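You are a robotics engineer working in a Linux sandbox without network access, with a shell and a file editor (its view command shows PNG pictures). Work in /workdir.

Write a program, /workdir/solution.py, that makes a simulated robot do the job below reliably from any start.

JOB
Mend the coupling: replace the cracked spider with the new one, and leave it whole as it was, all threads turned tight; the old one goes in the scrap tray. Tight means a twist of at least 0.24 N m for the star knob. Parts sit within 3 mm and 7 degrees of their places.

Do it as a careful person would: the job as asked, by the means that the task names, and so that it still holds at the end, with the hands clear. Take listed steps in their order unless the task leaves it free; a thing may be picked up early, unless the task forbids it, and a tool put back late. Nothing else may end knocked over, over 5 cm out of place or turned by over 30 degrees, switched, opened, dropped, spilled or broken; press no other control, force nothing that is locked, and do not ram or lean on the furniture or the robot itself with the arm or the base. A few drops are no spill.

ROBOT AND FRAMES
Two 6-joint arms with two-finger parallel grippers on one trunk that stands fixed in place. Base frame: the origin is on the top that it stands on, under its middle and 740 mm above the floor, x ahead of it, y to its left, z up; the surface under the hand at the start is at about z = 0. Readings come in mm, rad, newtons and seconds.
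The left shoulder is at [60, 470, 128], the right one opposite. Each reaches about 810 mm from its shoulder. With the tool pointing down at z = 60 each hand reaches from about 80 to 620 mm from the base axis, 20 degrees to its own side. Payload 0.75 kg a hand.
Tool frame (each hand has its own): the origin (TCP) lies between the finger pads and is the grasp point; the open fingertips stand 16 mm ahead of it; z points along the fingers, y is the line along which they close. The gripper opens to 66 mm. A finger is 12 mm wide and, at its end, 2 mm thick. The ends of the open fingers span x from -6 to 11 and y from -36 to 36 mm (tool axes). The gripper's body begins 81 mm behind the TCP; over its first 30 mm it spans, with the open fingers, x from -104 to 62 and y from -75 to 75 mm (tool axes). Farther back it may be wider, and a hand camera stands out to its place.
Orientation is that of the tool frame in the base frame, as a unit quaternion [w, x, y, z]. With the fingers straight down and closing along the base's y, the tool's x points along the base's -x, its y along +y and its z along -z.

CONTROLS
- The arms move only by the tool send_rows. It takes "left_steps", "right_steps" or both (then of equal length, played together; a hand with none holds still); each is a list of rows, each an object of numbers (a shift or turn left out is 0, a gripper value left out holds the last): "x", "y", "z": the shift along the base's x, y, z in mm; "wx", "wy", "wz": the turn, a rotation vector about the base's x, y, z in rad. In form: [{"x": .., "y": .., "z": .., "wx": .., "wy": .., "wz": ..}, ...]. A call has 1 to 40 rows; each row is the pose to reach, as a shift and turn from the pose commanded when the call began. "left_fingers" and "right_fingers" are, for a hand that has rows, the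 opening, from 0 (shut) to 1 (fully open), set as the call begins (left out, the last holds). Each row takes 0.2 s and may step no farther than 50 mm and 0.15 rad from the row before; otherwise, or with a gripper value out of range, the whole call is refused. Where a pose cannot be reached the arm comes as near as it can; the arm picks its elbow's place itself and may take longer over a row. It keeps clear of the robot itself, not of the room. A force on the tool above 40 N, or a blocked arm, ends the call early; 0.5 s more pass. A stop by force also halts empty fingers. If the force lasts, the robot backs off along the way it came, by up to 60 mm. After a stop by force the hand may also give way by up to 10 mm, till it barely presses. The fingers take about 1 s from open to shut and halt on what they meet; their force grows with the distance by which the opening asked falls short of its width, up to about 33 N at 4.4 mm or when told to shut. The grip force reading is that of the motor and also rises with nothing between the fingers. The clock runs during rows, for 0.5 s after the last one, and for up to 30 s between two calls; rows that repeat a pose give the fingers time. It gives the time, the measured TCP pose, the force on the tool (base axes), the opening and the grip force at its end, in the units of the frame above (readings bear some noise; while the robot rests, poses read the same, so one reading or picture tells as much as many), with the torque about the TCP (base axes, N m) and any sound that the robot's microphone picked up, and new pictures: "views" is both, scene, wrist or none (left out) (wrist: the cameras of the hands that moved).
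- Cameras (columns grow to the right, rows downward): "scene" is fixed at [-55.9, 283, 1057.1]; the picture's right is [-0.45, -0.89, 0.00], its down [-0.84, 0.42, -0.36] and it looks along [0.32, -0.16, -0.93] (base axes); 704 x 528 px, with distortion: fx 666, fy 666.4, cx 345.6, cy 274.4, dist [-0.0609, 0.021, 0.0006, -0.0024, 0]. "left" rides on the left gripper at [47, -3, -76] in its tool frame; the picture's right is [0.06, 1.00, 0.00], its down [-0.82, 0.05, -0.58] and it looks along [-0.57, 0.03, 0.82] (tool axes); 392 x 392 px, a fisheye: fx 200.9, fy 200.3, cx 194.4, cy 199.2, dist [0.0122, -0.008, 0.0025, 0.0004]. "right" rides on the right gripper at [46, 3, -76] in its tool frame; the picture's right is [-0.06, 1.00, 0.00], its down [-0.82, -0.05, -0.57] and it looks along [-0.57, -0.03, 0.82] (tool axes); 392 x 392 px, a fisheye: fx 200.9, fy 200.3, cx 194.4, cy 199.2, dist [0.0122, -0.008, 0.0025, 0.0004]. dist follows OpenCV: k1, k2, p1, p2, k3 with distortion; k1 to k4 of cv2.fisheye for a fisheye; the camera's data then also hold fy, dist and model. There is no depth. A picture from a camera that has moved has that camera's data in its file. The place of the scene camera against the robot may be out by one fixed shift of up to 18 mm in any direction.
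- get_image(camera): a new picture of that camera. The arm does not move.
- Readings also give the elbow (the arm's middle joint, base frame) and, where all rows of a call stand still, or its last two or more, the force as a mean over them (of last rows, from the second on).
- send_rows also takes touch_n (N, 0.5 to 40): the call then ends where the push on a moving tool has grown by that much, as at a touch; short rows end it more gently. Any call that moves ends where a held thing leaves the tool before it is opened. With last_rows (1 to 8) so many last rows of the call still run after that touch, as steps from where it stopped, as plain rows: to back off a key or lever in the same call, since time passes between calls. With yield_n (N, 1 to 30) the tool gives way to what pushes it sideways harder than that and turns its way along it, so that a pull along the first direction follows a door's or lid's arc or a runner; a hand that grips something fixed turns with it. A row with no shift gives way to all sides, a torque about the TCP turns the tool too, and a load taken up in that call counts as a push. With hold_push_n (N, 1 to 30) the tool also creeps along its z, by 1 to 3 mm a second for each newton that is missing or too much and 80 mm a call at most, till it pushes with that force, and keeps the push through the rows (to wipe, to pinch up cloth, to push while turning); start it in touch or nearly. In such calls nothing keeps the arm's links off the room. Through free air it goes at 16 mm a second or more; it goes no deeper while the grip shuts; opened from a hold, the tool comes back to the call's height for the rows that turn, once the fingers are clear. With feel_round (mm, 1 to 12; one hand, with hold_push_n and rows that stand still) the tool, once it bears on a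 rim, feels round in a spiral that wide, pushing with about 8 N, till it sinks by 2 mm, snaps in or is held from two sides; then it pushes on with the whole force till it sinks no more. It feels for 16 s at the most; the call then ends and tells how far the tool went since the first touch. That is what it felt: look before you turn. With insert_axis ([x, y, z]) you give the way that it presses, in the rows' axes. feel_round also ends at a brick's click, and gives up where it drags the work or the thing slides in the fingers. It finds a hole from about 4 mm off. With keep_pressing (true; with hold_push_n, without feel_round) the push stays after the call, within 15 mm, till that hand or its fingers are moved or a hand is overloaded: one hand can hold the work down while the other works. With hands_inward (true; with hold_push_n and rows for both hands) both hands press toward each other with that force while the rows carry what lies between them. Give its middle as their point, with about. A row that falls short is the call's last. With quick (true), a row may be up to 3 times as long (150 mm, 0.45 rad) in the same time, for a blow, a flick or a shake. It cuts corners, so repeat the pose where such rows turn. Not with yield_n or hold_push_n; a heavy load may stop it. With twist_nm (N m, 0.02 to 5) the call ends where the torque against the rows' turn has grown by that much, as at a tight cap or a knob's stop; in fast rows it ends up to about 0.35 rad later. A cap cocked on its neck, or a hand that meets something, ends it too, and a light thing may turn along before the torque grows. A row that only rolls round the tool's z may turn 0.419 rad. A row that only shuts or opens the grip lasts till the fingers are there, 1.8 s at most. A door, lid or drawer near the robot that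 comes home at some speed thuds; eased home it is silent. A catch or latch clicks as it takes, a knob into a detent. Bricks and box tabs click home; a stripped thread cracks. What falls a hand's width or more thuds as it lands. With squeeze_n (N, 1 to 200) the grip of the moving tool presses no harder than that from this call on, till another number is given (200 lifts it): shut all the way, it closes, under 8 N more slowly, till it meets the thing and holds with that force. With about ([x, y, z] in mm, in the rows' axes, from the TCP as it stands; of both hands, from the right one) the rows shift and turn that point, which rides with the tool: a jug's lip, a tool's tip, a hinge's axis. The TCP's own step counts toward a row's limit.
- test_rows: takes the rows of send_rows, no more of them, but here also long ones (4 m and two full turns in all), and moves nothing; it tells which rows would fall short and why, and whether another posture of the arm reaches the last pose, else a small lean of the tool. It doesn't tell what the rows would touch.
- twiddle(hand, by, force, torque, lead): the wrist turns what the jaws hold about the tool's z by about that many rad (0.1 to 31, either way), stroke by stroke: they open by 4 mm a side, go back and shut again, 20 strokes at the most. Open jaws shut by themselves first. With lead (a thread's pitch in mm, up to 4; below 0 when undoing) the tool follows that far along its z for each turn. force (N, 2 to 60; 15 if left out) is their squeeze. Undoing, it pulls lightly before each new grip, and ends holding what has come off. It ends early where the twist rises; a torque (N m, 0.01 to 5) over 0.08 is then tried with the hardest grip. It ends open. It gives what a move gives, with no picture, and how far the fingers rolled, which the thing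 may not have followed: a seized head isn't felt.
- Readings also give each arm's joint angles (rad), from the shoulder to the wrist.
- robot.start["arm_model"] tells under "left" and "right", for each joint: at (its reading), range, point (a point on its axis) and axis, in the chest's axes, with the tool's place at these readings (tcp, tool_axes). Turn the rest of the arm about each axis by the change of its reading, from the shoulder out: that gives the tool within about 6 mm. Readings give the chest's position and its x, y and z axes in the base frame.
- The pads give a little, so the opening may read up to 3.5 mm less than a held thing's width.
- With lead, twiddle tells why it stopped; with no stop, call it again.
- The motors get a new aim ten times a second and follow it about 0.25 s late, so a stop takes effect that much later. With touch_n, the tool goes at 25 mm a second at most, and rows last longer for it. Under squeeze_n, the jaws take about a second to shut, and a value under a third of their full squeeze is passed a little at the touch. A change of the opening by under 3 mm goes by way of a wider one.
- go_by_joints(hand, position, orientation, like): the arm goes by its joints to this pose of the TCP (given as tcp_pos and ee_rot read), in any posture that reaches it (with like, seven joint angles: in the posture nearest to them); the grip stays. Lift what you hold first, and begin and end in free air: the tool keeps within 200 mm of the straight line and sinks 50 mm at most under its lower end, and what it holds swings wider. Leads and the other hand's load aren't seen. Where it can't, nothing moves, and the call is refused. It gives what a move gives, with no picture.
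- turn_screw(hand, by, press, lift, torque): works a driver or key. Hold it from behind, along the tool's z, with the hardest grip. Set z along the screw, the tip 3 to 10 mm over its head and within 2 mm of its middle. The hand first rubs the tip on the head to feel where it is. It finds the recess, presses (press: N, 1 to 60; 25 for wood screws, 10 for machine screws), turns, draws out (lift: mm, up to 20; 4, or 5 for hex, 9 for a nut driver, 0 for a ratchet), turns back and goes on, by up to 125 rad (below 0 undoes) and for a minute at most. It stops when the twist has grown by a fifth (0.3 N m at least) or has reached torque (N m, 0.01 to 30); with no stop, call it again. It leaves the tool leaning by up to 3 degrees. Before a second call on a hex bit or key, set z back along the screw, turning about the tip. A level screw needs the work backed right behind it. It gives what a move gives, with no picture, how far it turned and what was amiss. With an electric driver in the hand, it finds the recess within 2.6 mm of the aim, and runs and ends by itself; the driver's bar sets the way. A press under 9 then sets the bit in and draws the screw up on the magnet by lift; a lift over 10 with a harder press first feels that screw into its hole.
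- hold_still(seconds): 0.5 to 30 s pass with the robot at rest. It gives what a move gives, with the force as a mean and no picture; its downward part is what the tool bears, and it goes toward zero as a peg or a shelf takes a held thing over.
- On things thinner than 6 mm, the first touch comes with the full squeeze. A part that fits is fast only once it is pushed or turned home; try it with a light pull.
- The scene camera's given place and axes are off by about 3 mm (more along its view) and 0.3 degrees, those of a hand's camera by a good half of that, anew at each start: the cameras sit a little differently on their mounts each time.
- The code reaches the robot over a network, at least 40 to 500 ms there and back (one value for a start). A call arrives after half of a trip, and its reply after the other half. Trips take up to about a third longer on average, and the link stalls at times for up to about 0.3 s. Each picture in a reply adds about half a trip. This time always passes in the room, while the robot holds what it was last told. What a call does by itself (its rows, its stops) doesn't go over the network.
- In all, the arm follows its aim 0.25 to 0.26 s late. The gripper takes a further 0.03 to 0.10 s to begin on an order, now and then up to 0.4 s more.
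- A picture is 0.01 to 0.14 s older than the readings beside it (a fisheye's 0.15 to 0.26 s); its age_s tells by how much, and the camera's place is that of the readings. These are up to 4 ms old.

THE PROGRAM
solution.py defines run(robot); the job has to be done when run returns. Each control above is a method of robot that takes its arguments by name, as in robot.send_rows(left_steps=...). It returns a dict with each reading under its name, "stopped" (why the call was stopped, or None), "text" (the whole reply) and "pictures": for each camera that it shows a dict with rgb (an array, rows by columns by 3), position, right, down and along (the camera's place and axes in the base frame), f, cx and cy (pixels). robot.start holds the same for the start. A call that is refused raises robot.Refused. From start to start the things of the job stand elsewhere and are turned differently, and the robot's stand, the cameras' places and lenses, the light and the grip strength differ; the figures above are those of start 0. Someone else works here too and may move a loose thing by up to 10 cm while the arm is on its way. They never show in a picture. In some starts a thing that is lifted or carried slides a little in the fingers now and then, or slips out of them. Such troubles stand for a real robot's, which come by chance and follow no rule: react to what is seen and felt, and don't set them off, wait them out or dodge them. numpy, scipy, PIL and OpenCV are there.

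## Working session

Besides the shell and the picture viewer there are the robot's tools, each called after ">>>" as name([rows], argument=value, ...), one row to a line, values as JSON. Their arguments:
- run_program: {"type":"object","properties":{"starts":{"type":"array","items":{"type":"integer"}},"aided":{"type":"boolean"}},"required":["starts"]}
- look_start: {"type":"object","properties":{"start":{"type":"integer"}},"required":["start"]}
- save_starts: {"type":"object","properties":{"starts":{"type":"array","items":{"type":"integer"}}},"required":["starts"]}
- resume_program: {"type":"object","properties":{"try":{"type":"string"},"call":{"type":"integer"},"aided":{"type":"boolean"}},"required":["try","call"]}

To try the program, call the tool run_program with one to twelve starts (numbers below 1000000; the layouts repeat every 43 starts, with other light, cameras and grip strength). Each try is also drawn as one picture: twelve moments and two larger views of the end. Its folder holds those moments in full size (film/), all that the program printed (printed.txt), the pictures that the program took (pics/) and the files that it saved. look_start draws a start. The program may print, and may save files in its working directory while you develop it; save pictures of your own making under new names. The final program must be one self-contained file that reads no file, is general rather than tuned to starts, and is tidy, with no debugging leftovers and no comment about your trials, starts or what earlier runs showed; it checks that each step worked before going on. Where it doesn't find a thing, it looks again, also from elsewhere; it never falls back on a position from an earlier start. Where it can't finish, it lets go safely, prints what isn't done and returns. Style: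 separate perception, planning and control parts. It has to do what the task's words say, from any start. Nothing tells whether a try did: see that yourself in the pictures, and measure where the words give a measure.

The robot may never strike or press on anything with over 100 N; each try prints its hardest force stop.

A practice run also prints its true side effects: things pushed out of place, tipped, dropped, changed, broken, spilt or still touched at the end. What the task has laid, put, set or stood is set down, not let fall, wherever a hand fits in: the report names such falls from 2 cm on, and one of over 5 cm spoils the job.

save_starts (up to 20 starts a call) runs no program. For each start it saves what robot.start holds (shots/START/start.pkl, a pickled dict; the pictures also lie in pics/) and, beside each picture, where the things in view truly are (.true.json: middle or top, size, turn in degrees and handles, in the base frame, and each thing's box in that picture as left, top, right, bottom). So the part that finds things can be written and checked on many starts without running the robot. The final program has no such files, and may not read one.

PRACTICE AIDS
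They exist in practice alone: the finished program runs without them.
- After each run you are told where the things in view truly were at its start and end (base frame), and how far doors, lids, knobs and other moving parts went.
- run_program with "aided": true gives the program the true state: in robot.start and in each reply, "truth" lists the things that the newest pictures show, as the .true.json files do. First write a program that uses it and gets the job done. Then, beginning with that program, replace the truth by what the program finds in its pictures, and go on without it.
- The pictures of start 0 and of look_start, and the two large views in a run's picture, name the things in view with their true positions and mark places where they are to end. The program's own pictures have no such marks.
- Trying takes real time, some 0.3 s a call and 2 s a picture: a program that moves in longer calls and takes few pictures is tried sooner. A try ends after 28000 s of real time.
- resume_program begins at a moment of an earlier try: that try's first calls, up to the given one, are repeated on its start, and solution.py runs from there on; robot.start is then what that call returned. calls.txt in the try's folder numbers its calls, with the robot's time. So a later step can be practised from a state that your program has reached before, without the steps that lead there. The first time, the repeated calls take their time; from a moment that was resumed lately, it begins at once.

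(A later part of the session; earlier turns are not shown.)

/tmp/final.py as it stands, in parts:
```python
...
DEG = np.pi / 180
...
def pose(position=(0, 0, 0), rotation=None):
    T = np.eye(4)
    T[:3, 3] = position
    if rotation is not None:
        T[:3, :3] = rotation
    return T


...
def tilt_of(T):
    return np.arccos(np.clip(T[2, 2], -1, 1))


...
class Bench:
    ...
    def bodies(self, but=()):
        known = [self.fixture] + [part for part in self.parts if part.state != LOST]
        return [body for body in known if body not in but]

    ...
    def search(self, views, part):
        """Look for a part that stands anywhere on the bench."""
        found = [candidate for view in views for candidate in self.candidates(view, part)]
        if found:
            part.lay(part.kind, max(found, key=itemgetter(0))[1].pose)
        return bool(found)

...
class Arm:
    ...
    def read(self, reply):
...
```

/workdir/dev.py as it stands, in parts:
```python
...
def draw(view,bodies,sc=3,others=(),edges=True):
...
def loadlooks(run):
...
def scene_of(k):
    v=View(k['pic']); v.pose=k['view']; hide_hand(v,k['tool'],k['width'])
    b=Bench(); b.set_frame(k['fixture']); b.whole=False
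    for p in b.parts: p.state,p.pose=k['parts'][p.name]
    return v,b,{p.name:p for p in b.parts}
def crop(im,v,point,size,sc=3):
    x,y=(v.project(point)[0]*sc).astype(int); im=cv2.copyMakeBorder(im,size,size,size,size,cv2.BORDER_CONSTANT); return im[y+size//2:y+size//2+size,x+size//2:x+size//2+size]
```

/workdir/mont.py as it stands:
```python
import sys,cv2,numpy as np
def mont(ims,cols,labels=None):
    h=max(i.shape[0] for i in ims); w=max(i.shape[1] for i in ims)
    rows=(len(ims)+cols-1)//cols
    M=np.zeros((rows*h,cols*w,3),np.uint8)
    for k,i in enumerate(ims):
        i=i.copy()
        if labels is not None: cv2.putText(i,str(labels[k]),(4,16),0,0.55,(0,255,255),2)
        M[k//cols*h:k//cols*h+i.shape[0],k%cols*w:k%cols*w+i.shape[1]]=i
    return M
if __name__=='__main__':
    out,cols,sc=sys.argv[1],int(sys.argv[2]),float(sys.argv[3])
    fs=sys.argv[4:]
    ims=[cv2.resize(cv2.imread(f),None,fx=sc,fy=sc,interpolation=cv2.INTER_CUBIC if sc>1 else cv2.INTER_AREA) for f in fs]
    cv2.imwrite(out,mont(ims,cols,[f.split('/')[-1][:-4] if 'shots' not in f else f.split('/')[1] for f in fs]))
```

```bash
cd /workdir && cat src/e_find.py src/h_arm.py; cat dev.py | head -80
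```

```text
# ======================================================================================
# Perception, part 3: finding things on the bench by their colour and shape.
# ======================================================================================

BENCH_LOW, BENCH_HIGH, CELL = np.array([-120.0, -560.0]), np.array([700.0, 560.0]), 4.0


def bench_grid(cell):
    """The middles of the bench's cells, as an array of x by y by 2."""
    return np.stack(np.meshgrid(*(np.arange(a, b, cell) for a, b in zip(BENCH_LOW, BENCH_HIGH)), indexing="ij"), -1)


def cover(loops):
    """The bench's cells that lie inside the first of these outlines and outside the others."""
    loops = [np.rint((loop - BENCH_LOW)[:, ::-1] / CELL * 16).astype(np.int32) for loop in loops]
    return cv2.fillPoly(np.zeros(np.ceil((BENCH_HIGH - BENCH_LOW) / CELL).astype(int), np.uint8), loops, 1, shift=4) > 0


def shadow(points):
    """The bench's cells under the hull of these points."""
    return cover([cv2.convexHull(points[:, :2].astype(np.float32))[:, 0]])


def cell_of(points):
    cells = np.rint((np.clip(points[..., :2], BENCH_LOW, BENCH_HIGH - CELL) - BENCH_LOW) / CELL).astype(int)
    return cells[..., 0], cells[..., 1]


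def colour_mask(view, material):
    """The pixels that may show this material, with the light's cast judged from the mat."""
    red, blue, light = np.moveaxis(tones(cv2.GaussianBlur(view.rgb, (0, 0), 0.7)), -1, 0)
    greenish = view.open & (red + blue < -0.24) & (np.abs(red - blue) < 0.45) & (light > 3.3)
    usual = [np.median(tone[greenish]) for tone in (red, blue, light)] if greenish.sum() > 500 else TONES[MAT]
    warmth = red - blue - (usual[0] - usual[1]) + (TONES[MAT, 0] - TONES[MAT, 1])
    green = -(red + blue) / 2
    mat = (green > -0.27 * (usual[0] + usual[1])) & (np.abs(warmth - 0.06) < 0.25)
    if material == MAT:
        return mat
    if material == RED:
        return (warmth > 0.45) & (green < -0.15)
    if material in (ORANGE, BROWN):
        return (warmth > (0.6 if material == ORANGE else 0.4)) & (green > -0.15)
    grey = ~mat & (warmth > -0.2) & (warmth < 0.35)
    return grey if material == BLACK else grey & (light > usual[2] - 0.5)


def footprint(kind, yaw, cell, margin=0.0):
    """The part seen from above, as a square of cells."""
    half = int((kind.radius + 14) / cell)
    picture = np.zeros((2 * half + 1,) * 2, np.uint8)
    for solid in kind.solids:
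        cv2.fillPoly(picture, [np.rint(turned_2d(solid.outline, yaw)[:, ::-1] / cell + half).astype(np.int32)], 1)
    return ndimage.distance_transform_edt(picture == 0) * cell <= margin


def likely_places(view, kind, foot=0.0, count=3):
    """Upright poses at which the picture has the part's colour inside its outline and not around it."""
    cell = 3.0
    grid = bench_grid(cell)
    points = np.c_[grid.reshape(-1, 2), np.full(grid[..., 0].size, foot + 0.75 * kind.solids[0].z1)]
    pixels = view.project(points)
    seen = (view.sees(pixels) & (unit(points - view.eye)[:, 2] < -0.3)).reshape(grid.shape[:2])
    coloured = view.picks(colour_mask(view, kind.colour), pixels).reshape(seen.shape)
    coloured = np.where(seen, coloured, 0.3).astype(np.float32)
    yaws = np.arange(0, kind.symmetry - 1e-6, 10 * DEG) if kind is not HUB else [0.0]
    scores = []
    for yaw in yaws:
        inside, ring = footprint(kind, yaw, cell), footprint(kind, yaw, cell, 13) & ~footprint(kind, yaw, cell, 4)
        scores.append(cv2.filter2D(coloured, -1, (inside / inside.sum() - ring / ring.sum()).astype(np.float32)))
    score, best_yaw = np.max(scores, 0), np.argmax(scores, 0)
    places = []
    while len(places) < count and score.max() > 0.3:
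        at = np.unravel_index(score.argmax(), score.shape)
        places.append((float(score[at]), upright([*grid[at], foot], yaws[best_yaw[at]])))
        score[norm(grid - grid[at]) < kind.radius] = 0
    return places


def jaws_turn(views, positions):
    """The yaw of a hub that stands at a position in each view: its jaws are lighter than the shade between them."""
    outward = heading(np.arange(360) * DEG).T
    edges = np.zeros(360)
    for view, position in zip(views, positions):
        pixels = view.project(position + np.vstack([np.c_[25.7 * outward, np.full(360, z)] for z in (4, 6, 8, 10)]))
        light = tones(view.colours(pixels))[:, 2].reshape(-1, 360).mean(0)
        seen = view.sees(pixels).reshape(-1, 360).all(0)
        facing = np.clip(outward @ unit(view.eye[:2] - position[:2]) - 0.5, 0, 0.3) * seen
        edges += ndimage.gaussian_filter1d(light, 2, order=1, mode="wrap") * facing
    score = (np.roll(edges, JAW_HALF_ANGLE) - np.roll(edges, -JAW_HALF_ANGLE)).reshape(3, 120).sum(0)
    TRACE('jaws', score.argmax() - 60, score.max(), np.roll(score, -score.argmax())[12:-12].max())
    return (score.argmax() - 60) * DEG


# ======================================================================================
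# Control, part 1: the motions of one arm.
# ======================================================================================

ROW_KEYS = ("x", "y", "z", "wx", "wy", "wz")
ROW_SHIFT, ROW_TURN, ROW_ROLL = 30.0, 0.14, 0.41
FRICTION = np.array([4.0, 12.5, 9.0, 8.0, 4.0, 4.5]) / 1000   # how far each joint trails its command
DROOP = 2.4e-5                                                # of a joint under gravity, for each mm of its lever


class Mishap(Failure):
    """A step went wrong in a way that another try may put right."""


@dataclass
class Shot:
    picture: dict
    reading: np.ndarray
    joints: np.ndarray
    width: float


def line(start, end, shift=ROW_SHIFT, angle=ROW_TURN):
    step = difference(end, start)
    count = max(1, int(np.ceil(max(norm(step[:3]) / shift, norm(step[3:]) / angle) - 1e-6)))
    return [nudged(start, step * (k + 1) / count) for k in range(count)]


class Arm:
    """Goals and `aim` are true poses of the tool. `command` and `reading` are in the robot's own terms,
    which are slightly wrong."""

    def __init__(self, robot, side):
        start = robot.start
        self.robot, self.side = robot, side
        chest = pose(start["chest position"], np.array(start["chest axes"]).T)
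        self.kinematics = Kinematics(start["arm_model"][side], chest)
        self.calibration = Calibration(self.kinematics)
        self.read(start)
        self.command = self.aim = tool_pose(self.reading[:3, 3], tool_yaw(self.reading))
        self.trim, self.trimmings, self.lag, self.unsure = np.zeros(6), 0, np.zeros(6), False
        self.mount = self.stated_mount = inverse(self.reading) @ View(start["pictures"][side]).pose
        self.part, self.grip, self.resting = None, None, False

    def call(self, control, **arguments):
        try:
            self.read(control(**arguments))
        except self.robot.Refused as refusal:
            raise Mishap(f"a move of the {self.side} arm was refused: {refusal}") from refusal

    def read(self, reply):
        w, x, y, z = reply[self.side + "_ee_rot"]
        self.reading = pose(reply[self.side + "_tcp_pos"], Rotation.from_quat([x, y, z, w]).as_matrix())
        self.joints = np.array(reply[self.side + "_joint angles"])[self.kinematics.moving]
        self.width = reply[self.side + "_width"]
        self.force = np.array(reply[self.side + "_wrist_force"])
        self.twist = reply[self.side + "_torque"][2]
        self.reply = reply

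    @property
    def tool(self):
        return nudged(self.reading, self.calibration.predict(self.joints)[0])

    def hull(self, opening=0.0):
        """Points, in the tool frame, on the hand, opened at least this widely, and on what it holds."""
        points = hand_points(max(self.width, opening))
        return np.vstack([points, apply(self.grip, part_points(self.part.kind))]) if self.part else points

    def shot(self):
        self.play([self.command], views="wrist")
        picture = self.reply["pictures"][self.side]
        self.reading = pose(self.reading[:3, 3], View(picture).pose[:3, :3] @ self.stated_mount[:3, :3].T)
        return Shot(picture, self.reading, self.joints, self.width)

    def play(self, poses, opening=None, may_stop=False, **options):
        """Send commanded poses as rows. Returns why the call was stopped, where that is allowed."""
        if opening is not None:
            options[self.side + "_fingers"] = float(np.clip(opening / FULL_OPENING, 0, 1))
        self.resting = False
        for first in range(0, len(poses), 40):
            chunk = [self.kinematics.within_reach(T) for T in poses[first:first + 40]]
            rows = [dict(zip(ROW_KEYS, map(float, difference(T, self.command)))) for T in chunk]
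            self.call(self.robot.send_rows, **{self.side + "_steps": rows}, **options)
            self.command = chunk[-1]
            stopped = self.reply["stopped"] or next((key for key in self.reply if "out of reach" in key), None)
            if stopped:
                self.lose_command()
                if not may_stop:
                    raise Mishap(f"the {self.side} arm was stopped: {stopped}")
                return stopped
        return None

    def lose_command(self):
        """The robot has changed its command by itself, to about the one that holds the tool where it is."""
        self.command, self.aim, self.unsure = self.command_for(self.joints), self.tool, True

    def resync(self):
        """Make sure of the commanded pose by giving it outright. Only in free air."""
        x, y, z, w = map(float, Rotation.from_matrix(self.command[:3, :3]).as_quat())
        self.call(self.robot.go_by_joints, hand=self.side, position=self.command[:3, 3].tolist(),
                  orientation=[w, x, y, z], like=list(self.reply[self.side + "_joint angles"]))
        self.unsure = False

    def joints_for(self, goal):
        """The joint readings at which the tool is truly at goal."""
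        joints = self.kinematics.solve(goal, self.joints)
        return self.kinematics.solve(nudged(goal, -self.calibration.predict(joints)[0]), joints)

    def command_for(self, joints):
        return self.kinematics.forward(joints + self.trim + DROOP * self.kinematics.forward(joints)[1][2])[0]

    def follow(self, path, opening=None):
        """Go along true poses through free air."""
        if norm(difference(path[-1], self.aim)[:2]) > 60:
            self.trim, self.trimmings = np.zeros(6), 0
        first = difference(self.command, self.tool)
        last = difference(self.command_for(self.joints_for(path[-1])), path[-1])
        rows = [self.command]
        for share, T in zip(np.linspace(0, 1, len(path) + 1)[1:], path):
            rows += line(rows[-1], nudged(T, first * (1 - share) + last * share))
        self.aim, self.lag = path[-1], np.zeros(6)
        self.play(rows[1:], opening)

    def settle(self, goal, tolerance=0.5, tries=4, rise=7.0):
        """Come down on goal from a little above. Each joint arrives from the side from which a further
        descent will drive it, so its friction always lags alike and can be aimed off."""
        joints = self.joints_for(goal)
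        J = self.kinematics.forward(joints)[1]
        sinking = np.linalg.solve(J, [0, 0, -1, 0, 0, 0])
        sense = np.where(np.abs(sinking) > 2e-4, np.sign(sinking), 1.0)
        sense[3] = -sense[0] * np.sign(J[:3, 0] @ J[:3, 3])
        run_up = sense * np.maximum(np.abs(sinking) * rise, 2.4 * FRICTION)
        self.aim, self.lag, self.trimmings = goal, sense * FRICTION, min(self.trimmings, 1)
        for _ in range(tries):
            rows = [self.command_for(joints + self.lag - run_up * share) for share in (1, 1, 0.55, 0.25, 0.08, 0, 0)]
            self.play(line(self.command, rows[0], 12.0) + rows[1:])
            miss = difference(goal, self.tool)
            TRACE('settle', miss[:3], miss[3:] / DEG, self.trim * 1000, self.force)
            if miss[2] < -5 and self.force[2] > 15 or norm(miss[:2]) > 9:
                raise Mishap(f"the {self.side} hand has run into something")
            self.trimmings += 1
            self.trim = np.clip(self.trim + np.linalg.solve(J, miss) * max(0.9 / self.trimmings, 0.3), -0.035, 0.035)
            if (norm(miss[:2]) < tolerance and abs(miss[2]) < 1.5 + tolerance
                    and norm(miss[3:]) < (0.4 + 0.5 * tolerance) * DEG):
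                return True
        return False

    def glide(self, shift, step=3.0, **options):
        """Shift the aim along a straight line, leading each joint by its friction."""
        goal = shifted(self.aim, shift)
        way = [self.joints_for(T) for T in (self.aim, *line(self.aim, goal, step))]
        moves = way[-1] - way[0]
        self.lag = np.where(np.abs(moves) > 2e-4 * norm(np.array(shift)), np.sign(moves) * FRICTION, self.lag)
        rows = [self.command_for(joints + self.lag) for joints in way]
        self.aim = goal
        return self.play(line(self.command, rows[0]) + rows[1:], **options)

    def burden(self):
        """How hard the tool bears on something: the mm by which it is held up, and the force in like terms."""
        return np.array([self.tool[2, 3] - self.aim[2, 3], self.force[2] / 3])

    def sink(self, lowest, free, push=4.0, step=3.0):
        """Go straight down, at most till the aim is at `lowest`.
        Returns whether the burden grew by `push` over `free`."""
        while np.max(self.burden() - free) < push:
            if self.aim[2, 3] < lowest + 0.1:
                return False
            self.glide(-UP * min(step, self.aim[2, 3] - lowest), step / 2 + 0.1)
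            TRACE('  sink', self.tool[:3, 3], difference(self.tool, self.aim)[:3], self.force)
        return True

    def feel_round(self, width):
        """Search for the hole round the place at which the held part bears, and push the part into it."""
        self.play([self.command] * 3, may_stop=True, hold_push_n=6, feel_round=width)
        self.lose_command()

    def ease(self, shift=(0, 0, 0)):
        """Stop driving the joints: command the pose that the tool is in, or one just beside it."""
        self.aim, self.lag = shifted(self.tool, shift), np.zeros(6)
        self.play(line(self.command, self.command_for(self.joints_for(self.aim))))

    def rise(self, height, step=6.0):
        """Go straight up from where the tool is, as far as the arm reaches."""
        self.aim = self.tool
        within = [h for h in np.linspace(1, height, 12) if self.kinematics.spare_reach(self.aim, h) > 2]
        self.glide(UP * max(within, default=1.0), step)

    def set_fingers(self, opening):
        self.play([self.command] * 2, opening)

    def roll(self, angle, step=ROW_ROLL, opening=None, wait=0, **options):
        """Turn the wrist alone, anticlockwise seen from above, after `wait` rows for the fingers."""
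        count = max(1, int(np.ceil(abs(angle) / step)))
        shares = [0] * wait + [(k + 1) / count for k in range(count)]
        self.aim = self.aim @ spun(-angle)
        return self.play([self.command @ spun(-angle * share) for share in shares], opening, **options)
import pickle,sys,glob,json,time,os
for _f in sorted(glob.glob('/workdir/src/*.py')): exec(compile(open(_f).read(),_f,'exec'))
np.set_printoptions(precision=2,suppress=True,linewidth=200)
from mont import mont
def draw(view,bodies,sc=3,others=(),edges=True):
    im=cv2.resize(view.rgb[...,::-1].astype(np.uint8),None,fx=sc,fy=sc,interpolation=cv2.INTER_CUBIC)
    m=cv2.resize(view.open.astype(np.uint8),None,fx=sc,fy=sc,interpolation=cv2.INTER_NEAREST)
    cs,_=cv2.findContours(m,cv2.RETR_LIST,cv2.CHAIN_APPROX_NONE); cv2.drawContours(im,cs,-1,(255,0,255),1)
    for b in bodies:
        o=outline_of(view,b,[x for x in list(bodies)+list(others) if x is not b])
        if len(o.points)==0: continue
        px,ac=o.in_picture(view,b.pose); off,w=find_edges(view,px,ac,o.steps,2)
        for p,f,ww in zip(px,off,w):
            c=(0,255,0) if ww>0.3 and abs(f)<1 else (0,0,255)
            q=np.rint((p+0.5)*sc-0.5).astype(int); im[max(q[1],0):q[1]+2,max(q[0],0):q[0]+2]=c
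    return im
def loadpic(path):
    p=json.load(open(path[:-4]+'.json')); p['rgb']=cv2.imread(path)[...,::-1]; return p
def loadlog(d):
    f=open(glob.glob(f'/workdir/runs/{d}*')[0]+'/log.pkl','rb'); out=[]
    try:
        while True: out.append(pickle.load(f))
    except (EOFError,pickle.UnpicklingError): pass
    return out
def TRACE(*a): print(*[round(x,2) if isinstance(x,float) else x for x in a])
KINDS={'left star knob':KNOB,'right star knob':KNOB,'bridge':BRIDGE,'upper hub':HUB,'cracked spider':OLD_SPIDER,'new spider':NEW_SPIDER,'scrap tray':TRAY}
def fat(r):
    for p in r['pictures'].values():
        if p['rgb'].ndim<3: p['rgb']=cv2.imdecode(p['rgb'],1)
    return r
def loadlooks(run):
    L=loadlog(run+'/..' if False else run) if False else None
    d='/workdir/runs/'+run; out=[]; L=[]
    for name,dst in (('log.pkl',L),('looks.pkl',out)):
        f=open(d+'/'+name,'rb')
        try:
            while True: dst.append(pickle.load(f))
        except (EOFError,pickle.UnpicklingError): pass
    for k in out: r=L[k['call']][2]; k['pic']=fat(r)['pictures'][k['side']]; k['truth']=r.get('truth'); k['run']=run
    return out
def scene_of(k):
    v=View(k['pic']); v.pose=k['view']; hide_hand(v,k['tool'],k['width'])
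    b=Bench(); b.set_frame(k['fixture']); b.whole=False
    for p in b.parts: p.state,p.pose=k['parts'][p.name]
    return v,b,{p.name:p for p in b.parts}
def crop(im,v,point,size,sc=3):
    x,y=(v.project(point)[0]*sc).astype(int); im=cv2.copyMakeBorder(im,size,size,size,size,cv2.BORDER_CONSTANT); return im[y+size//2:y+size//2+size,x+size//2:x+size//2+size]
```

```bash
cd /workdir && python3 - <<'E'
from PIL import Image, ImageDraw
ns=[330,332,339,343,360,368,370,388]
im=Image.new('RGB',(4*400,2*560))
for i,n in enumerate(ns):
    p=Image.open(f'runs/025_start148/pics/{n}_right.png').convert('RGB').crop((125,85,265,281)).resize((400,560),Image.BICUBIC)
    ImageDraw.Draw(p).text((2,2),str(n),fill='yellow'); im.paste(p,((i%4)*400,(i//4)*560))
im.save('/tmp/s2.png')
import json
for n in ns: 
    j=json.load(open(f'runs/025_start148/pics/{n}_right.json')); print(n,j['position'],j['along'])
E
```

```text
330 [220.9, -271.4, 132.4] [0.2854, 0.5036, -0.8155]
332 [298.3, -49.5, 228.1] [-0.0244, 0.5702, -0.8211]
339 [296.2, -47.4, 207.6] [-0.0196, 0.5715, -0.8203]
343 [298.4, -45.6, 206.6] [-0.0353, 0.5656, -0.8239]
360 [299.1, -45.8, 232.1] [-0.0404, 0.5663, -0.8232]
368 [298.6, -46.3, 202.8] [-0.0354, 0.5626, -0.8259]
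370 [298.4, -45.5, 205.2] [-0.0347, 0.5675, -0.8226]
388 [220.0, -269.8, 148.4] [0.2507, 0.4663, -0.8483]
```

View /tmp/s2.png

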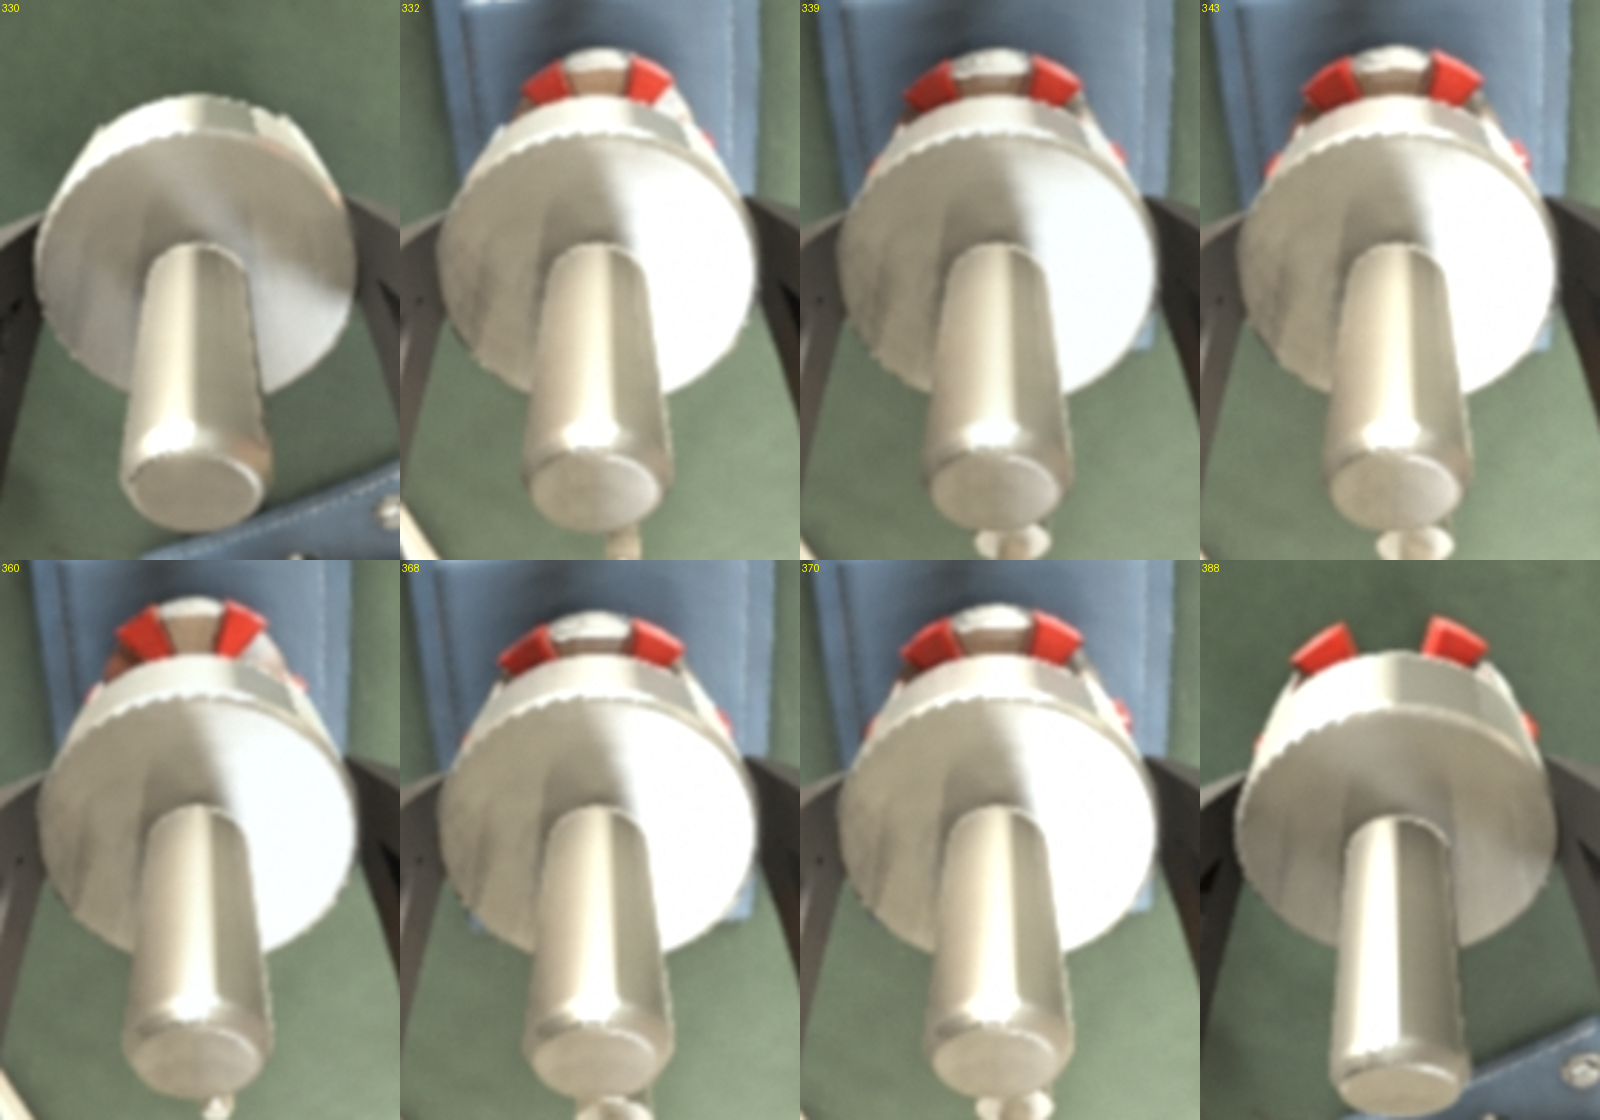

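```bash
cd /workdir && for d in runs/022_* runs/023_* runs/024_* runs/026_*; do [ -f $d/trace.txt ] || continue; python3 - $d <<'E'
import sys,re
d=sys.argv[1]; L=open(d+'/trace.txt').read().split('\n')
on=False; out=[]; grips=[]
for l in L:
    if 'STEP fit the upper hub' in l: on=True
    elif 'STEP' in l: on=False
    if not on: continue
    if 'offered upper hub' in l: out.append(l.split()[4])
    if 'MISHAP' in l: out.append('!')
    if ' grip upper hub' in l:
        m=re.search(r'hub (\d+) (\d+) ([\d.]+) \[(.*?)\] \[(.*?)\]',l); x,y,z=map(float,m[4].split()); a,b=map(float,m[5].split())
        grips.append(f'{m[1]}/{m[2]}({x:.1f},{z:.1f},{a:.1f})')
print(d[5:],'|',' '.join(grips[:3]),'|',len(out),' '.join(out[-3:]))
E
done; cat devhook.py 2>/dev/null | head -70
```

```text
022_start10 | 57/89(-0.9,36.6,-0.2) 16/66(-0.5,35.5,-0.5) 59/60(-0.6,35.5,-0.5) | 2 ! 0.26
022_start15 | 87/86(0.1,37.0,-0.3) 80/76(0.1,37.0,-0.3) 74/75(0.1,37.0,-0.3) | 1 0.48
022_start16 | 86/87(-1.3,35.2,0.7) 54/55(-1.2,35.2,0.8) 54/70(-0.6,34.8,-0.1) | 1 1.08
022_start21 | 63/86(0.8,36.1,-0.4) 64/80(1.8,36.2,-0.9) 79/80(1.8,36.2,-0.9) | 1 -0.01
022_start24 |  | 0 
022_start25 | 44/53(23.0,5.6,-57.3) 31/34(22.9,5.5,-57.3) 53/53(17.1,25.2,-42.5) | 2 12.94 0.84
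022_start26 | 78/78(-0.7,37.2,0.6) 68/79(0.0,36.5,0.3) 70/72(0.0,36.5,0.3) | 30 ! ! 0.51
022_start27 | 16/74(-0.8,35.7,-0.2) 63/72(-0.8,35.8,-0.2) 66/65(-0.7,35.8,-0.3) | 1 -0.15
022_start28 | 2/34(16.9,-9.1,-45.9) 4/7(17.0,-8.0,-46.6) 36/49(17.1,27.5,-38.8) | 4 ! ! 1.02
022_start29 | 22/28(20.6,-2.1,-53.1) 49/51(20.6,-2.1,-53.1) 19/50(21.4,5.8,-57.3) | 8 ! ! !
022_start3 |  | 0 
022_start30 | 1/35(10.7,35.1,-25.7) 20/37(11.0,35.1,-28.0) 85/85(-0.0,37.1,0.1) | 10 6.68 4.68 1.75
023_start46 | 30/64(-0.2,36.0,-0.2) 29/80(0.4,38.8,-0.7) 74/70(0.3,38.9,-0.6) | 2 12.24 0.18
023_start53 | 91/88(0.4,36.2,-0.6) 78/78(0.5,36.2,-0.7) 74/75(0.6,36.2,-0.8) | 4 10.72 10.72 0.2
023_start58 | 80/83(-0.3,36.5,-0.3) 51/57(-0.2,36.5,-0.3) 56/61(-0.2,36.6,-0.4) | 1 0.16
023_start64 | 69/74(0.2,36.1,-0.5) 60/67(0.2,36.1,-0.5) 52/59(0.2,36.0,-0.5) | 1 0.45
023_start67 | 84/83(0.6,36.1,-1.0) 57/66(1.7,35.0,-1.9) 62/64(1.7,35.0,-1.9) | 1 0.93
023_start68 | 80/84(0.5,36.4,-0.7) 57/62(0.4,36.4,-0.6) 52/58(0.4,36.5,-0.7) | 1 -0.26
023_start72 | 85/86(-0.5,35.6,0.6) 58/61(-0.5,35.6,0.6) 55/63(-0.4,35.6,0.6) | 1 0.06
023_start73 | 71/72(12.3,35.5,-25.7) 63/63(12.3,35.5,-25.7) 26/79(-0.3,37.0,0.4) | 2 ! 0.16
023_start74 | 80/84(-1.1,36.9,-0.1) 61/63(-1.1,36.9,-0.0) 57/58(-1.1,36.9,-0.0) | 1 0.22
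023_start78 | 12/85(-0.7,34.2,-0.5) 69/74(-0.7,34.2,-0.6) 68/75(-0.7,34.2,-0.6) | 1 0.44
023_start82 | 33/64(0.3,38.0,-2.0) 53/75(-0.3,38.1,-0.3) 70/66(-0.4,38.1,-0.3) | 1 0.07
023_start88 | 46/83(-0.9,36.7,-0.0) 59/61(-0.9,36.8,0.1) 60/61(-0.9,36.8,0.1) | 1 0.12
024_start100 | 84/84(-0.0,37.3,-0.6) 66/68(-0.3,36.0,-0.9) 16/79(-0.1,38.8,-0.6) | 25 11.14 ! -0.09
024_start86 | 74/84(-1.7,37.5,0.6) 71/71(-1.7,37.4,0.5) 70/70(-1.6,37.4,0.5) | 1 1.02
024_start87 | 76/81(0.5,37.0,0.2) 77/77(0.5,37.0,0.2) 71/71(0.6,37.0,0.2) | 1 -0.18
024_start90 | 16/74(-1.5,36.9,0.9) 65/65(-1.4,36.9,0.9) 66/66(-1.4,36.9,0.9) | 9 9.81 9.81 0.6
024_start91 | 77/86(-0.1,37.1,-0.1) 22/64(-0.6,39.2,0.2) 57/57(-0.6,39.2,0.2) | 5 13.38 13.26 -0.84
024_start92 | 81/85(-0.7,36.5,-0.1) 74/74(-0.7,36.6,-0.1) 70/70(-0.6,36.5,-0.1) | 1 -0.33
024_start93 | 84/84(-0.5,35.4,-0.6) 74/74(-0.5,35.4,-0.6) 73/73(-0.5,35.4,-0.6) | 1 0.16
024_start94 | 20/71(-0.4,36.5,0.1) 62/62(-0.4,36.5,0.2) 57/57(-0.4,36.6,0.2) | 1 -0.33
024_start95 | 59/80(-0.1,36.7,0.6) 54/54(-0.1,36.8,0.5) 53/65(2.4,35.1,-2.7) | 11 15.54 15.26 3.12
024_start97 | 83/83(-0.4,36.4,-0.6) 75/75(-0.3,36.5,-0.7) 74/74(-0.2,36.5,-0.8) | 1 -0.28
024_start98 | 93/93(-0.1,36.6,-0.1) 64/64(-0.2,36.6,-0.1) 57/68(1.5,35.4,-1.9) | 2 ! 1.96
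024_start99 | 24/83(-0.4,36.7,-0.2) 23/45(1.0,35.5,-1.6) 43/43(1.0,35.6,-1.6) | 1 1.45
026_start148 | 34/61(0.8,33.5,3.8) 33/76(2.7,34.6,1.4) 58/58(2.9,34.7,1.3) | 34 14.26 14.16 2.36

import pickle,time,traceback
np.set_printoptions(precision=2,suppress=True,linewidth=200)
OUT=open('trace.txt','w',buffering=1)
def TRACE(*a): print(f'[{len(LOG)}]',*[round(float(x),2) if isinstance(x,(float,np.floating)) else x for x in a],file=OUT)
LOG=[]; SEEN=set()
def slim(r):
    r=dict(r); r['pictures']={c:dict(p,rgb=cv2.imencode('.png',p['rgb'])[1]) for c,p in (r.get('pictures') or {}).items()}; r['text']=r['text'][:900]; return r
class Spy:
    def __init__(s,robot): s.r=robot; s.start=robot.start; s.Refused=robot.Refused; s.f=open('log.pkl','wb'); pickle.dump(robot.start,s.f); s.truth(robot.start)
    def truth(s,r):
        for t in r.get('truth') or []:
            if 'centre' in t and any(w in t['name'] for w in('spider','hub','bridge','knob','tray','leaflet')):
                k=(t['name'],tuple(t['centre']),t['yaw'],t['tilt'])
                if k not in SEEN: SEEN.add(k); TRACE('   TRUTH',*k,t['foot_top_z'])
    def __getattr__(s,n):
        def call(**k):
            r=getattr(s.r,n)(**k); LOG.append(n); pickle.dump((n,k,slim(r)),s.f); s.f.flush()
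            extra=[l for l in r['text'].split('\n') if not l.startswith(('left_','right_','chest','left j','right j','clock','stops so far','truth'))]
            if r.get('stopped') or any(w in r['text'] for w in('sound','heard','thud','crack:','click')):
                TRACE('EVENT',n,r.get('clock'),r.get('left_tcp_pos'),r.get('right_tcp_pos'),' | '.join(extra)[:260])
            s.truth(r)
            return r
        return call
_look=Worker.look; LOOKS=open('looks.pkl','wb')
def look(self,arm,*a,**k):
    v=_look(self,arm,*a,**k); b=self.bench
    pickle.dump(dict(call=len(LOG),side=arm.side,view=v.pose,tool=arm.tool,width=arm.width,joints=arm.joints,reading=arm.reading,held=arm.part.name if arm.part else None,grip=arm.grip,fixture=b.fixture.pose,parts={p.name:(p.state,p.pose) for p in b.parts},ground=b.ground.height.astype(np.uint16) if len(LOG)%10==0 else None),LOOKS); LOOKS.flush()
    return v
Worker.look=look
_run=run
def run(robot):
    try: _run(Spy(robot))
    except Exception:
        TRACE('FAILED',traceback.format_exc()); print(traceback.format_exc()[-150:])
    TRACE('CPU',time.process_time())
```

```bash
cd /workdir && cat src/c_edges.py src/d_hand.py
```

```text
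# ======================================================================================
# Perception, part 1: cameras, and fitting the outline of a model to a picture.
# ======================================================================================

class View:
    """One picture with its lens. All that it measures is in the frame in which `pose` is given."""

    def __init__(self, picture):
        self.rgb = np.asarray(picture["rgb"], np.float32)
        axes = np.c_[picture["right"], picture["down"], picture["along"]]
        self.pose = pose(picture["position"], Rotation.from_matrix(axes).as_matrix())
        self.focal = np.array([picture["f"], picture.get("fy", picture["f"])])
        self.middle = np.array([picture["cx"], picture["cy"]])
        self.fisheye = picture.get("model") == "fisheye"
        self.dist = np.array(picture.get("dist", np.zeros(5)), float)
        self.open = np.ones(self.rgb.shape[:2], bool)
        self.open[:3] = self.open[-3:] = self.open[:, :3] = self.open[:, -3:] = False
        if self.fisheye:
            rows, columns = np.indices(self.open.shape)
            self.open &= np.hypot(columns - self.middle[0], rows - self.middle[1]) < 1.03 * self.focal[0]

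    @property
    def eye(self):
        return self.pose[:3, 3]

    def project(self, points):
        p = apply(inverse(self.pose), np.atleast_2d(points))
        k = self.dist
        if self.fisheye:
            r = np.maximum(norm(p[:, :2]), 1e-9)
            a = np.minimum(np.arctan2(r, p[:, 2]), 1.5)
            xy = p[:, :2] * (a * np.polyval([k[3], k[2], k[1], k[0], 1], a * a) / r)[:, None]
        else:
            xy = np.clip(p[:, :2] / np.maximum(p[:, 2:], 1e-3), -2, 2)
            r2, (x, y) = (xy ** 2).sum(1), xy.T
            xy = xy * np.polyval([k[4], k[1], k[0], 1], r2)[:, None] + np.c_[
                2 * k[2] * x * y + k[3] * (r2 + 2 * x * x), k[2] * (r2 + 2 * y * y) + 2 * k[3] * x * y]
        return xy * self.focal + self.middle

    def rays(self, pixels):
        flat = ((np.atleast_2d(pixels) - self.middle) / self.focal).astype(float)
        if self.fisheye:
            r = np.maximum(norm(flat), 1e-9)
            a = np.minimum(r, 1.5)
            for _ in range(3):
                a = np.minimum(r / np.polyval([*self.dist[3::-1], 1], a * a), 1.5)
            d = np.c_[flat * (np.sin(a) / r)[:, None], np.cos(a)]
        else:
            straight = cv2.undistortPoints(flat[:, None], np.eye(3), self.dist)[:, 0] if len(flat) else flat
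            d = unit(np.c_[straight, np.ones(len(flat))])
        return d @ self.pose[:3, :3].T

    def picks(self, mask, pixels):
        column, row = np.clip(np.rint(pixels), 0, np.array(mask.shape[::-1]) - 1).astype(int).T
        return mask[row, column]

    def sees(self, pixels):
        return self.picks(self.open, pixels)

    def colours(self, pixels):
        grid = np.asarray(pixels, np.float32)
        flat = grid.reshape(-1, 2)
        padded = np.resize(flat, (-(-max(len(flat), 1) // 256) * 256, 2)).reshape(-1, 256, 2)
        found = cv2.remap(self.rgb, padded, None, cv2.INTER_LINEAR, borderMode=cv2.BORDER_REPLICATE)
        return found.reshape(-1, 3)[:len(flat)].reshape(grid.shape[:-1] + (3,))

    def hide(self, points, margin=2):
        """Take the convex hull of these points out of what the picture is trusted to show."""
        hull = cv2.convexHull(np.rint(self.project(points)).astype(np.int32))
        covered = cv2.fillConvexPoly(np.zeros(self.open.shape, np.uint8), hull, 1)
        self.open &= cv2.dilate(covered, np.ones((2 * margin + 1,) * 2, np.uint8)) == 0


def tones(rgb):
    """Redness, blueness and lightness as logarithms: differences of these do not depend on the light."""
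    r, g, b = np.moveaxis(np.log(np.asarray(rgb, np.float32) + 10), -1, 0)
    return np.stack([r - g, b - g, (r + g + b) / 3], -1)


@dataclass(eq=False)
class Body:
    solids: list
    pose: np.ndarray = field(default_factory=partial(np.eye, 4))

    def corners(self):
        return apply(self.pose, np.vstack([solid.corners() for solid in self.solids]))


def cast(eye, rays, bodies):
    """Distance to, and material of, the first body on each ray. Behind them all lies the mat."""
    distance, material = np.full(len(rays), np.inf), np.full(len(rays), MAT)
    for body in bodies:
        local_eye, local_rays = apply(inverse(body.pose), eye), rays @ body.pose[:3, :3]
        for solid in body.solids:
            t = solid.hit(local_eye, local_rays)
            material[t < distance] = solid.material
            distance = np.minimum(distance, t)
    return distance, material


@dataclass
class Outline:
    """The visible edges of a body: points and tangents in its frame, and the colour step across each."""
    points: np.ndarray
    tangents: np.ndarray
    steps: np.ndarray
    trust: np.ndarray

    def in_picture(self, view, body_pose):
        pixels = view.project(apply(body_pose, self.points))
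        along = unit(view.project(apply(body_pose, self.points + 0.1 * self.tangents)) - pixels)
        return pixels, along[:, ::-1] * [1, -1]


def outline_of(view, body, others=(), spacing=3.0):
    """Edges of the body that the view shows against another material, `spacing` pixels apart."""
    eye = apply(inverse(body.pose), view.eye)
    pieces = [solid.contour(eye, max(0.8, spacing * norm(solid.centre - eye) / view.focal[0])) for solid in body.solids]
    points, tangents = (np.vstack(column) for column in zip(*pieces))
    trust = np.concatenate([np.full(len(p), solid.trust) for solid, (p, _) in zip(body.solids, pieces)])
    pixels, across = Outline(points, tangents, None, None).in_picture(view, body.pose)
    keep = np.flatnonzero(view.sees(pixels + 2 * across) & view.sees(pixels - 2 * across) & (trust > 0))
    reach = apply(body.pose, points[keep]) - view.eye
    rays = np.vstack([unit(reach)] + [view.rays(pixels[keep] + k * across[keep]) for k in (-1.2, 1.2)])
    distance, material = (a.reshape(3, -1) for a in cast(view.eye, rays, [body, *others]))
    good = (distance[0] > norm(reach) - 1.0) & (material[1] != material[2])
    steps = TONES[material[2]] - TONES[material[1]]
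    steps[:, 2] *= np.select([(material[1:] == m).any(0) for m in (BLACK, MIRROR, STEEL)], [0.9, 0.6, 0.08], 0.3)
    keep = keep[good]
    return Outline(points[keep], tangents[keep], unit(steps[good]), trust[keep])


def find_edges(view, pixels, across, steps, reach):
    """Search across each model edge for its colour step. Returns the offsets in pixels and their weights."""
    offsets = np.arange(-reach - 2.5, reach + 2.6, 0.5)
    spots = pixels[:, None] + across[:, None] * offsets[:, None]
    beside = across[:, None, ::-1] * [0.8, -0.8]
    rgb = (view.colours(spots) + view.colours(spots + beside) + view.colours(spots - beside)) / 3
    level = (tones(rgb) * steps[:, None]).sum(-1)
    score = (level[:, 8:] + level[:, 6:-2] - level[:, 2:-6] - level[:, :-8]) / 2
    peak = (score[:, 1:-1] >= score[:, :-2]) & (score[:, 1:-1] > score[:, 2:])
    liking = np.where(peak, score[:, 1:-1], 0) * np.exp(-0.5 * (offsets[5:-5] / reach) ** 2)
    rows, best = np.arange(len(pixels)), liking.argmax(1)
    strength = np.where(liking[rows, best] > 0, score[rows, best + 1], 0)
    window = rgb[rows[:, None], best[:, None] + np.arange(11)]
    jump = window[:, 9] - window[:, 1]
    slope = np.maximum((np.diff(window, axis=1) * jump[:, None]).sum(-1), 0) ** 2 + 1e-9
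    offset = offsets[5:-5][best] + slope @ (np.arange(10) - 4.5) / slope.sum(1) / 2
    weight = np.clip((strength - 0.03) / 0.12, 0, 1) * view.sees(pixels + across * offset[:, None])
    return offset, weight


def best_shift(view, outline, body_pose, reach):
    """The shift of the whole outline in the picture, up to `reach` pixels, that meets most of its edges."""
    pixels, across = outline.in_picture(view, body_pose)
    grid = np.arange(-reach, reach + 0.1, 1.5)
    shifts = np.stack(np.meshgrid(grid, grid), -1).reshape(-1, 2)
    pick = slice(None, None, 1 + len(pixels) // 250)
    spots, step = pixels[pick, None] + shifts, 2.5 * across[pick, None]
    change = tones(view.colours(spots + step)) - tones(view.colours(spots - step))
    return shifts[np.clip((change * outline.steps[pick, None]).sum(-1), -0.05, 0.3).sum(0).argmax()]


@dataclass
class Fit:
    pose: np.ndarray
    count: int = 0
    support: float = 0.0
    information: np.ndarray = field(default_factory=lambda: np.zeros((6, 6)))

    @property
    def merit(self):
        """The edge points that were met, less a share of those that were missed."""
        return self.count * (1.7 - 0.7 / self.support) if self.count else -14.0


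def pixel_jacobian(view, points, pivot):
    """How the points' pixels move with a shift, and a turn about the pivot, of their body: n x 2 x 6."""
    base = view.project(points)
    by_shift = np.stack([(view.project(points + 0.01 * axis) - base) / 0.01 for axis in np.eye(3)], -1)
    return np.concatenate([by_shift, np.cross((points - pivot)[:, None], by_shift)], -1)


def edge_misses(view, outline, body_pose, pivot, reach, search):
    """How far the picture's edges lie from the outline's, the weight and trust of each,
    and how they change with a nudge of the body."""
    pixels, across = outline.in_picture(view, body_pose)
    if reach == 0:
        offset, weight = across @ best_shift(view, outline, body_pose, search), np.ones(len(pixels))
    else:
        offset, weight = find_edges(view, pixels, across, outline.steps, reach)
    J = pixel_jacobian(view, apply(body_pose, outline.points), pivot)
    return offset, weight, outline.trust, np.einsum("ni,nij->nj", across, J)


def fit_body(views, body, spread, others=(), reaches=(6, 4, 3, 2, 2), search=0, pivot=None):
    """Move the body onto the pictures' edges. `spread` (six sigmas or a covariance) says how far it may be
    nudged about the pivot, which is its own origin unless given."""
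    prior = np.linalg.inv(np.diag(np.square(spread)) if np.ndim(spread) == 1 else spread)
    start = anchor = pose(body.pose[:3, 3] if pivot is None else pivot)
    T, result = body.pose, Fit(body.pose)
    for stage, reach in enumerate(((0,) if search else ()) + tuple(reaches)):
        if stage < 2 or stage % 2 == 1:
            outlines = [(view, outline_of(view, Body(body.solids, T), others)) for view in views]
        misses = [edge_misses(view, outline, T, anchor[:3, 3], reach, search)
                  for view, outline in outlines if len(outline.points) >= 8]
        if not misses:
            return Fit(T)
        offset, weight, trust, J = (np.concatenate(column) for column in zip(*misses))
        step, pull = np.zeros(6), prior @ difference(anchor, start)
        for scale in np.geomspace(max(reach, 2) * 0.7, max(reach * 0.2, 0.5), 5) if reach else (50,):
            w = weight * trust / (1 + ((offset - J @ step) / scale) ** 2) ** 2
            w = w / max(0.8, scale) ** 2 if reach else w / len(w)
            information = (J.T * w) @ J
            step = np.linalg.solve(information + prior, (J.T * w) @ offset - pull)
        anchor = nudged(anchor, step)
        T = anchor @ inverse(start) @ body.pose
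        met = (weight > 0.3) & (np.abs(offset - J @ step) < 1.0)
        result = Fit(T, int(met.sum()), float(met.mean()), information)
    return result


TONES = tones(COLOURS)


# ======================================================================================
# Perception, part 2: the hand in its own camera's picture.
# ======================================================================================

# One finger in the tool frame, y counted from half the opening: two silhouette lines and two blocks that hold it.
FINGER_LINES = [np.array([(5.5, -0.1, 16.4), (-1.8, 0.05, 15.6)]),
                np.array([(-2.5, 0.2, 13.3), (-7.6, 1.7, -0.7), (-13.0, 3.1, -15.8), (-18.5, 4.7, -30.4)]),
                np.array([(8.9, 3.7, 12.7), (10.7, 6.9, 4.4), (12.8, 12.2, -6.9), (14.4, 16.2, -15.3)])]
FINGER_BLOCKS = [np.array([(7.3, 0, 16.3), (-2.4, 0, 16.3), (7.5, 2, 16), (18, 23, -31), (20, 4.5, -31),
                           (-18.5, 4.6, -30), (-28, 7, -52), (-28, 30, -52), (23, 29, -50)]),
                 np.array(list(itertools.product((-30, 0, 16, 30.5), (5, 15, 26), (-50, -60, -72))))]


def finger_points(points, sign, width):
    return (points + [0, width / 2, 0]) * [1, sign, 1]


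def hide_hand(view, tool, width):
    for sign, block in itertools.product((-1, 1), FINGER_BLOCKS):
        view.hide(apply(tool, finger_points(block, sign, width)))
    view.open[int(view.middle[1] + 0.7 * view.focal[1]):] = False


def finger_edges(view, sign, width):
    """Points along one finger's silhouette, their pixels, and the direction into the finger at each."""
    points, tangents, inward = [], [], []
    for corners, side in zip(FINGER_LINES, (1, 1, -1)):
        corners = finger_points(corners, sign, width)
        runs = np.diff(corners, axis=0)
        points.append((corners[:-1, None] + runs[:, None] * np.linspace(0.06, 0.94, 8)[:, None]).reshape(-1, 3))
        tangents.append(np.repeat(unit(runs), 8, 0))
        inward += [side * sign] * 8 * len(runs)
    pixels, across = Outline(np.vstack(points), np.vstack(tangents), None, None).in_picture(view, np.eye(4))
    return np.vstack(points), pixels, across * np.array(inward)[:, None]


def true_mount(shots, mount):
    """The camera's pose in the tool frame, corrected by pictures (view, opening) of the fingers against the mat."""
    into_finger = unit(np.array([0.6, 0.8, -0.3]))

    def measure(shift):
        for (view, width), sign in itertools.product(shots, (-1, 1)):
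            view.pose = shifted(mount, shift)
            points, pixels, across = finger_edges(view, sign, width)
            by_shift = pixel_jacobian(view, points, np.zeros(3))[..., :3]
            yield view, pixels, across, -np.einsum("ni,nij->nj", across, by_shift)

    shifts = np.array(list(itertools.product(*(np.arange(-5, 5.1, step) for step in (0.5, 0.5, 2.5)))))
    score, offsets = -0.01 * norm(shifts) ** 2, np.arange(-25, 25.1, 0.5)
    for view, pixels, across, J in measure(np.zeros(3)):
        level = tones(view.colours(pixels[:, None] + across[:, None] * offsets[:, None])) @ into_finger
        change = np.clip(np.roll(level, -3, 1) - np.roll(level, 3, 1), -0.1, 0.25)
        score += np.take_along_axis(change, np.clip(np.rint(2 * J @ shifts.T).astype(int) + 50, 4, 96), 1).sum(0)
    shift = shifts[score.argmax()]
    for _ in range(3):
        found = [(J, *find_edges(view, pixels, across, np.tile(into_finger, (len(J), 1)), 2))
                 for view, pixels, across, J in measure(shift)]
        J, offset, weight = (np.concatenate(column) for column in zip(*found))
        weight = weight / (1 + offset ** 2) ** 2
        shift = shift + np.linalg.solve((J.T * weight) @ J + 0.3 * np.eye(3), (J.T * weight) @ offset - 0.3 * shift)
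    return shifted(mount, shift)
```

```bash
cd /workdir && cat > t40.py <<'E'
from dev import *
ims=[]
for run,calls in (('026_start148',(294,297,299,415,417)),('024_start95',None),):
    K=loadlooks(run)
    if calls is None:
        hs=[k for k in K if k['held']=='upper hub']; calls=[k['call'] for k in hs][2:5]; calls=[max(k['call'] for k in K if k['call']<calls[0])]+calls
    for k in K:
        if k['call'] in calls:
            v,b,P=scene_of(k); hub=P['upper hub']
            im=draw(v,[hub],4,b.bodies([hub]))
            ims.append(im[4*85:4*285,4*125:4*265]); print(run,k['call'],hub.pose[:3,3],tilt_of(hub.pose)/DEG,[t for t in k['truth'] if 'hub' in t['name']])
while len(ims)%5: ims.append(ims[0]*0)
cv2.imwrite('/tmp/s3.png',cv2.resize(np.vstack([np.hstack(ims[i:i+5]) for i in range(0,len(ims),5)]),None,fx=0.7,fy=0.7,interpolation=cv2.INTER_AREA))
E
python3 t40.py
```

```text
026_start148 294 [ 244.22 -238.     -0.34] 0.1793802376440426 [{'name': 'upper hub', 'centre': [243.0, -231.0, 37.0], 'size': [52.0, 52.0, 74.0], 'yaw': -120.0, 'tilt': 0, 'foot_top_z': [0.0, 74.0]}]
026_start148 297 [ 243.24 -238.68   24.99] 4.221183642207202 [{'name': 'upper hub', 'centre': [243.0, -230.0, 60.0], 'size': [52.0, 52.0, 74.0], 'yaw': -119.0, 'tilt': 0, 'foot_top_z': [23.0, 97.0]}]
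026_start148 299 [298.78  -9.48 114.58] 2.6241811839314972 [{'name': 'upper hub', 'centre': [295.0, 4.0, 147.0], 'size': [52.0, 52.0, 74.0], 'yaw': -93.0, 'tilt': 4, 'foot_top_z': [108.0, 186.0]}]
026_start148 415 [ 260.51 -189.27   20.15] 0.14550689148936707 [{'name': 'upper hub', 'centre': [259.0, -182.0, 58.0], 'size': [52.0, 52.0, 74.0], 'yaw': -126.0, 'tilt': 0, 'foot_top_z': [21.0, 95.0]}]
026_start148 417 [297.9   -7.66 116.63] 0.18948012107204323 [{'name': 'upper hub', 'centre': [294.0, 0.0, 153.0], 'size': [52.0, 52.0, 74.0], 'yaw': 148.0, 'tilt': 1, 'foot_top_z': [116.0, 191.0]}]
024_start95 295 [314.13 181.05   0.34] 0.5566621132903792 [{'name': 'upper hub', 'centre': [320.0, 179.0, 37.0], 'size': [52.0, 52.0, 74.0], 'yaw': -3.0, 'tilt': 0, 'foot_top_z': [0.0, 74.0]}]
024_start95 298 [314.49 179.32  18.81] 0.33253749060741794 [{'name': 'upper hub', 'centre': [320.0, 178.0, 56.0], 'size': [52.0, 52.0, 74.0], 'yaw': -3.0, 'tilt': 0, 'foot_top_z': [18.0, 93.0]}]
024_start95 300 [287.61   1.28 117.58] 0.4719899728883738 [{'name': 'upper hub', 'centre': [294.0, 1.0, 154.0], 'size': [52.0, 52.0, 74.0], 'yaw': -93.0, 'tilt': 1, 'foot_top_z': [117.0, 192.0]}]
024_start95 307 [288.04   2.75  92.87] 3.406499199583926 [{'name': 'upper hub', 'centre': [295.0, 0.0, 128.0], 'size': [52.0, 52.0, 74.0], 'yaw': -93.0, 'tilt': 1, 'foot_top_z': [91.0, 165.0]}]
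```

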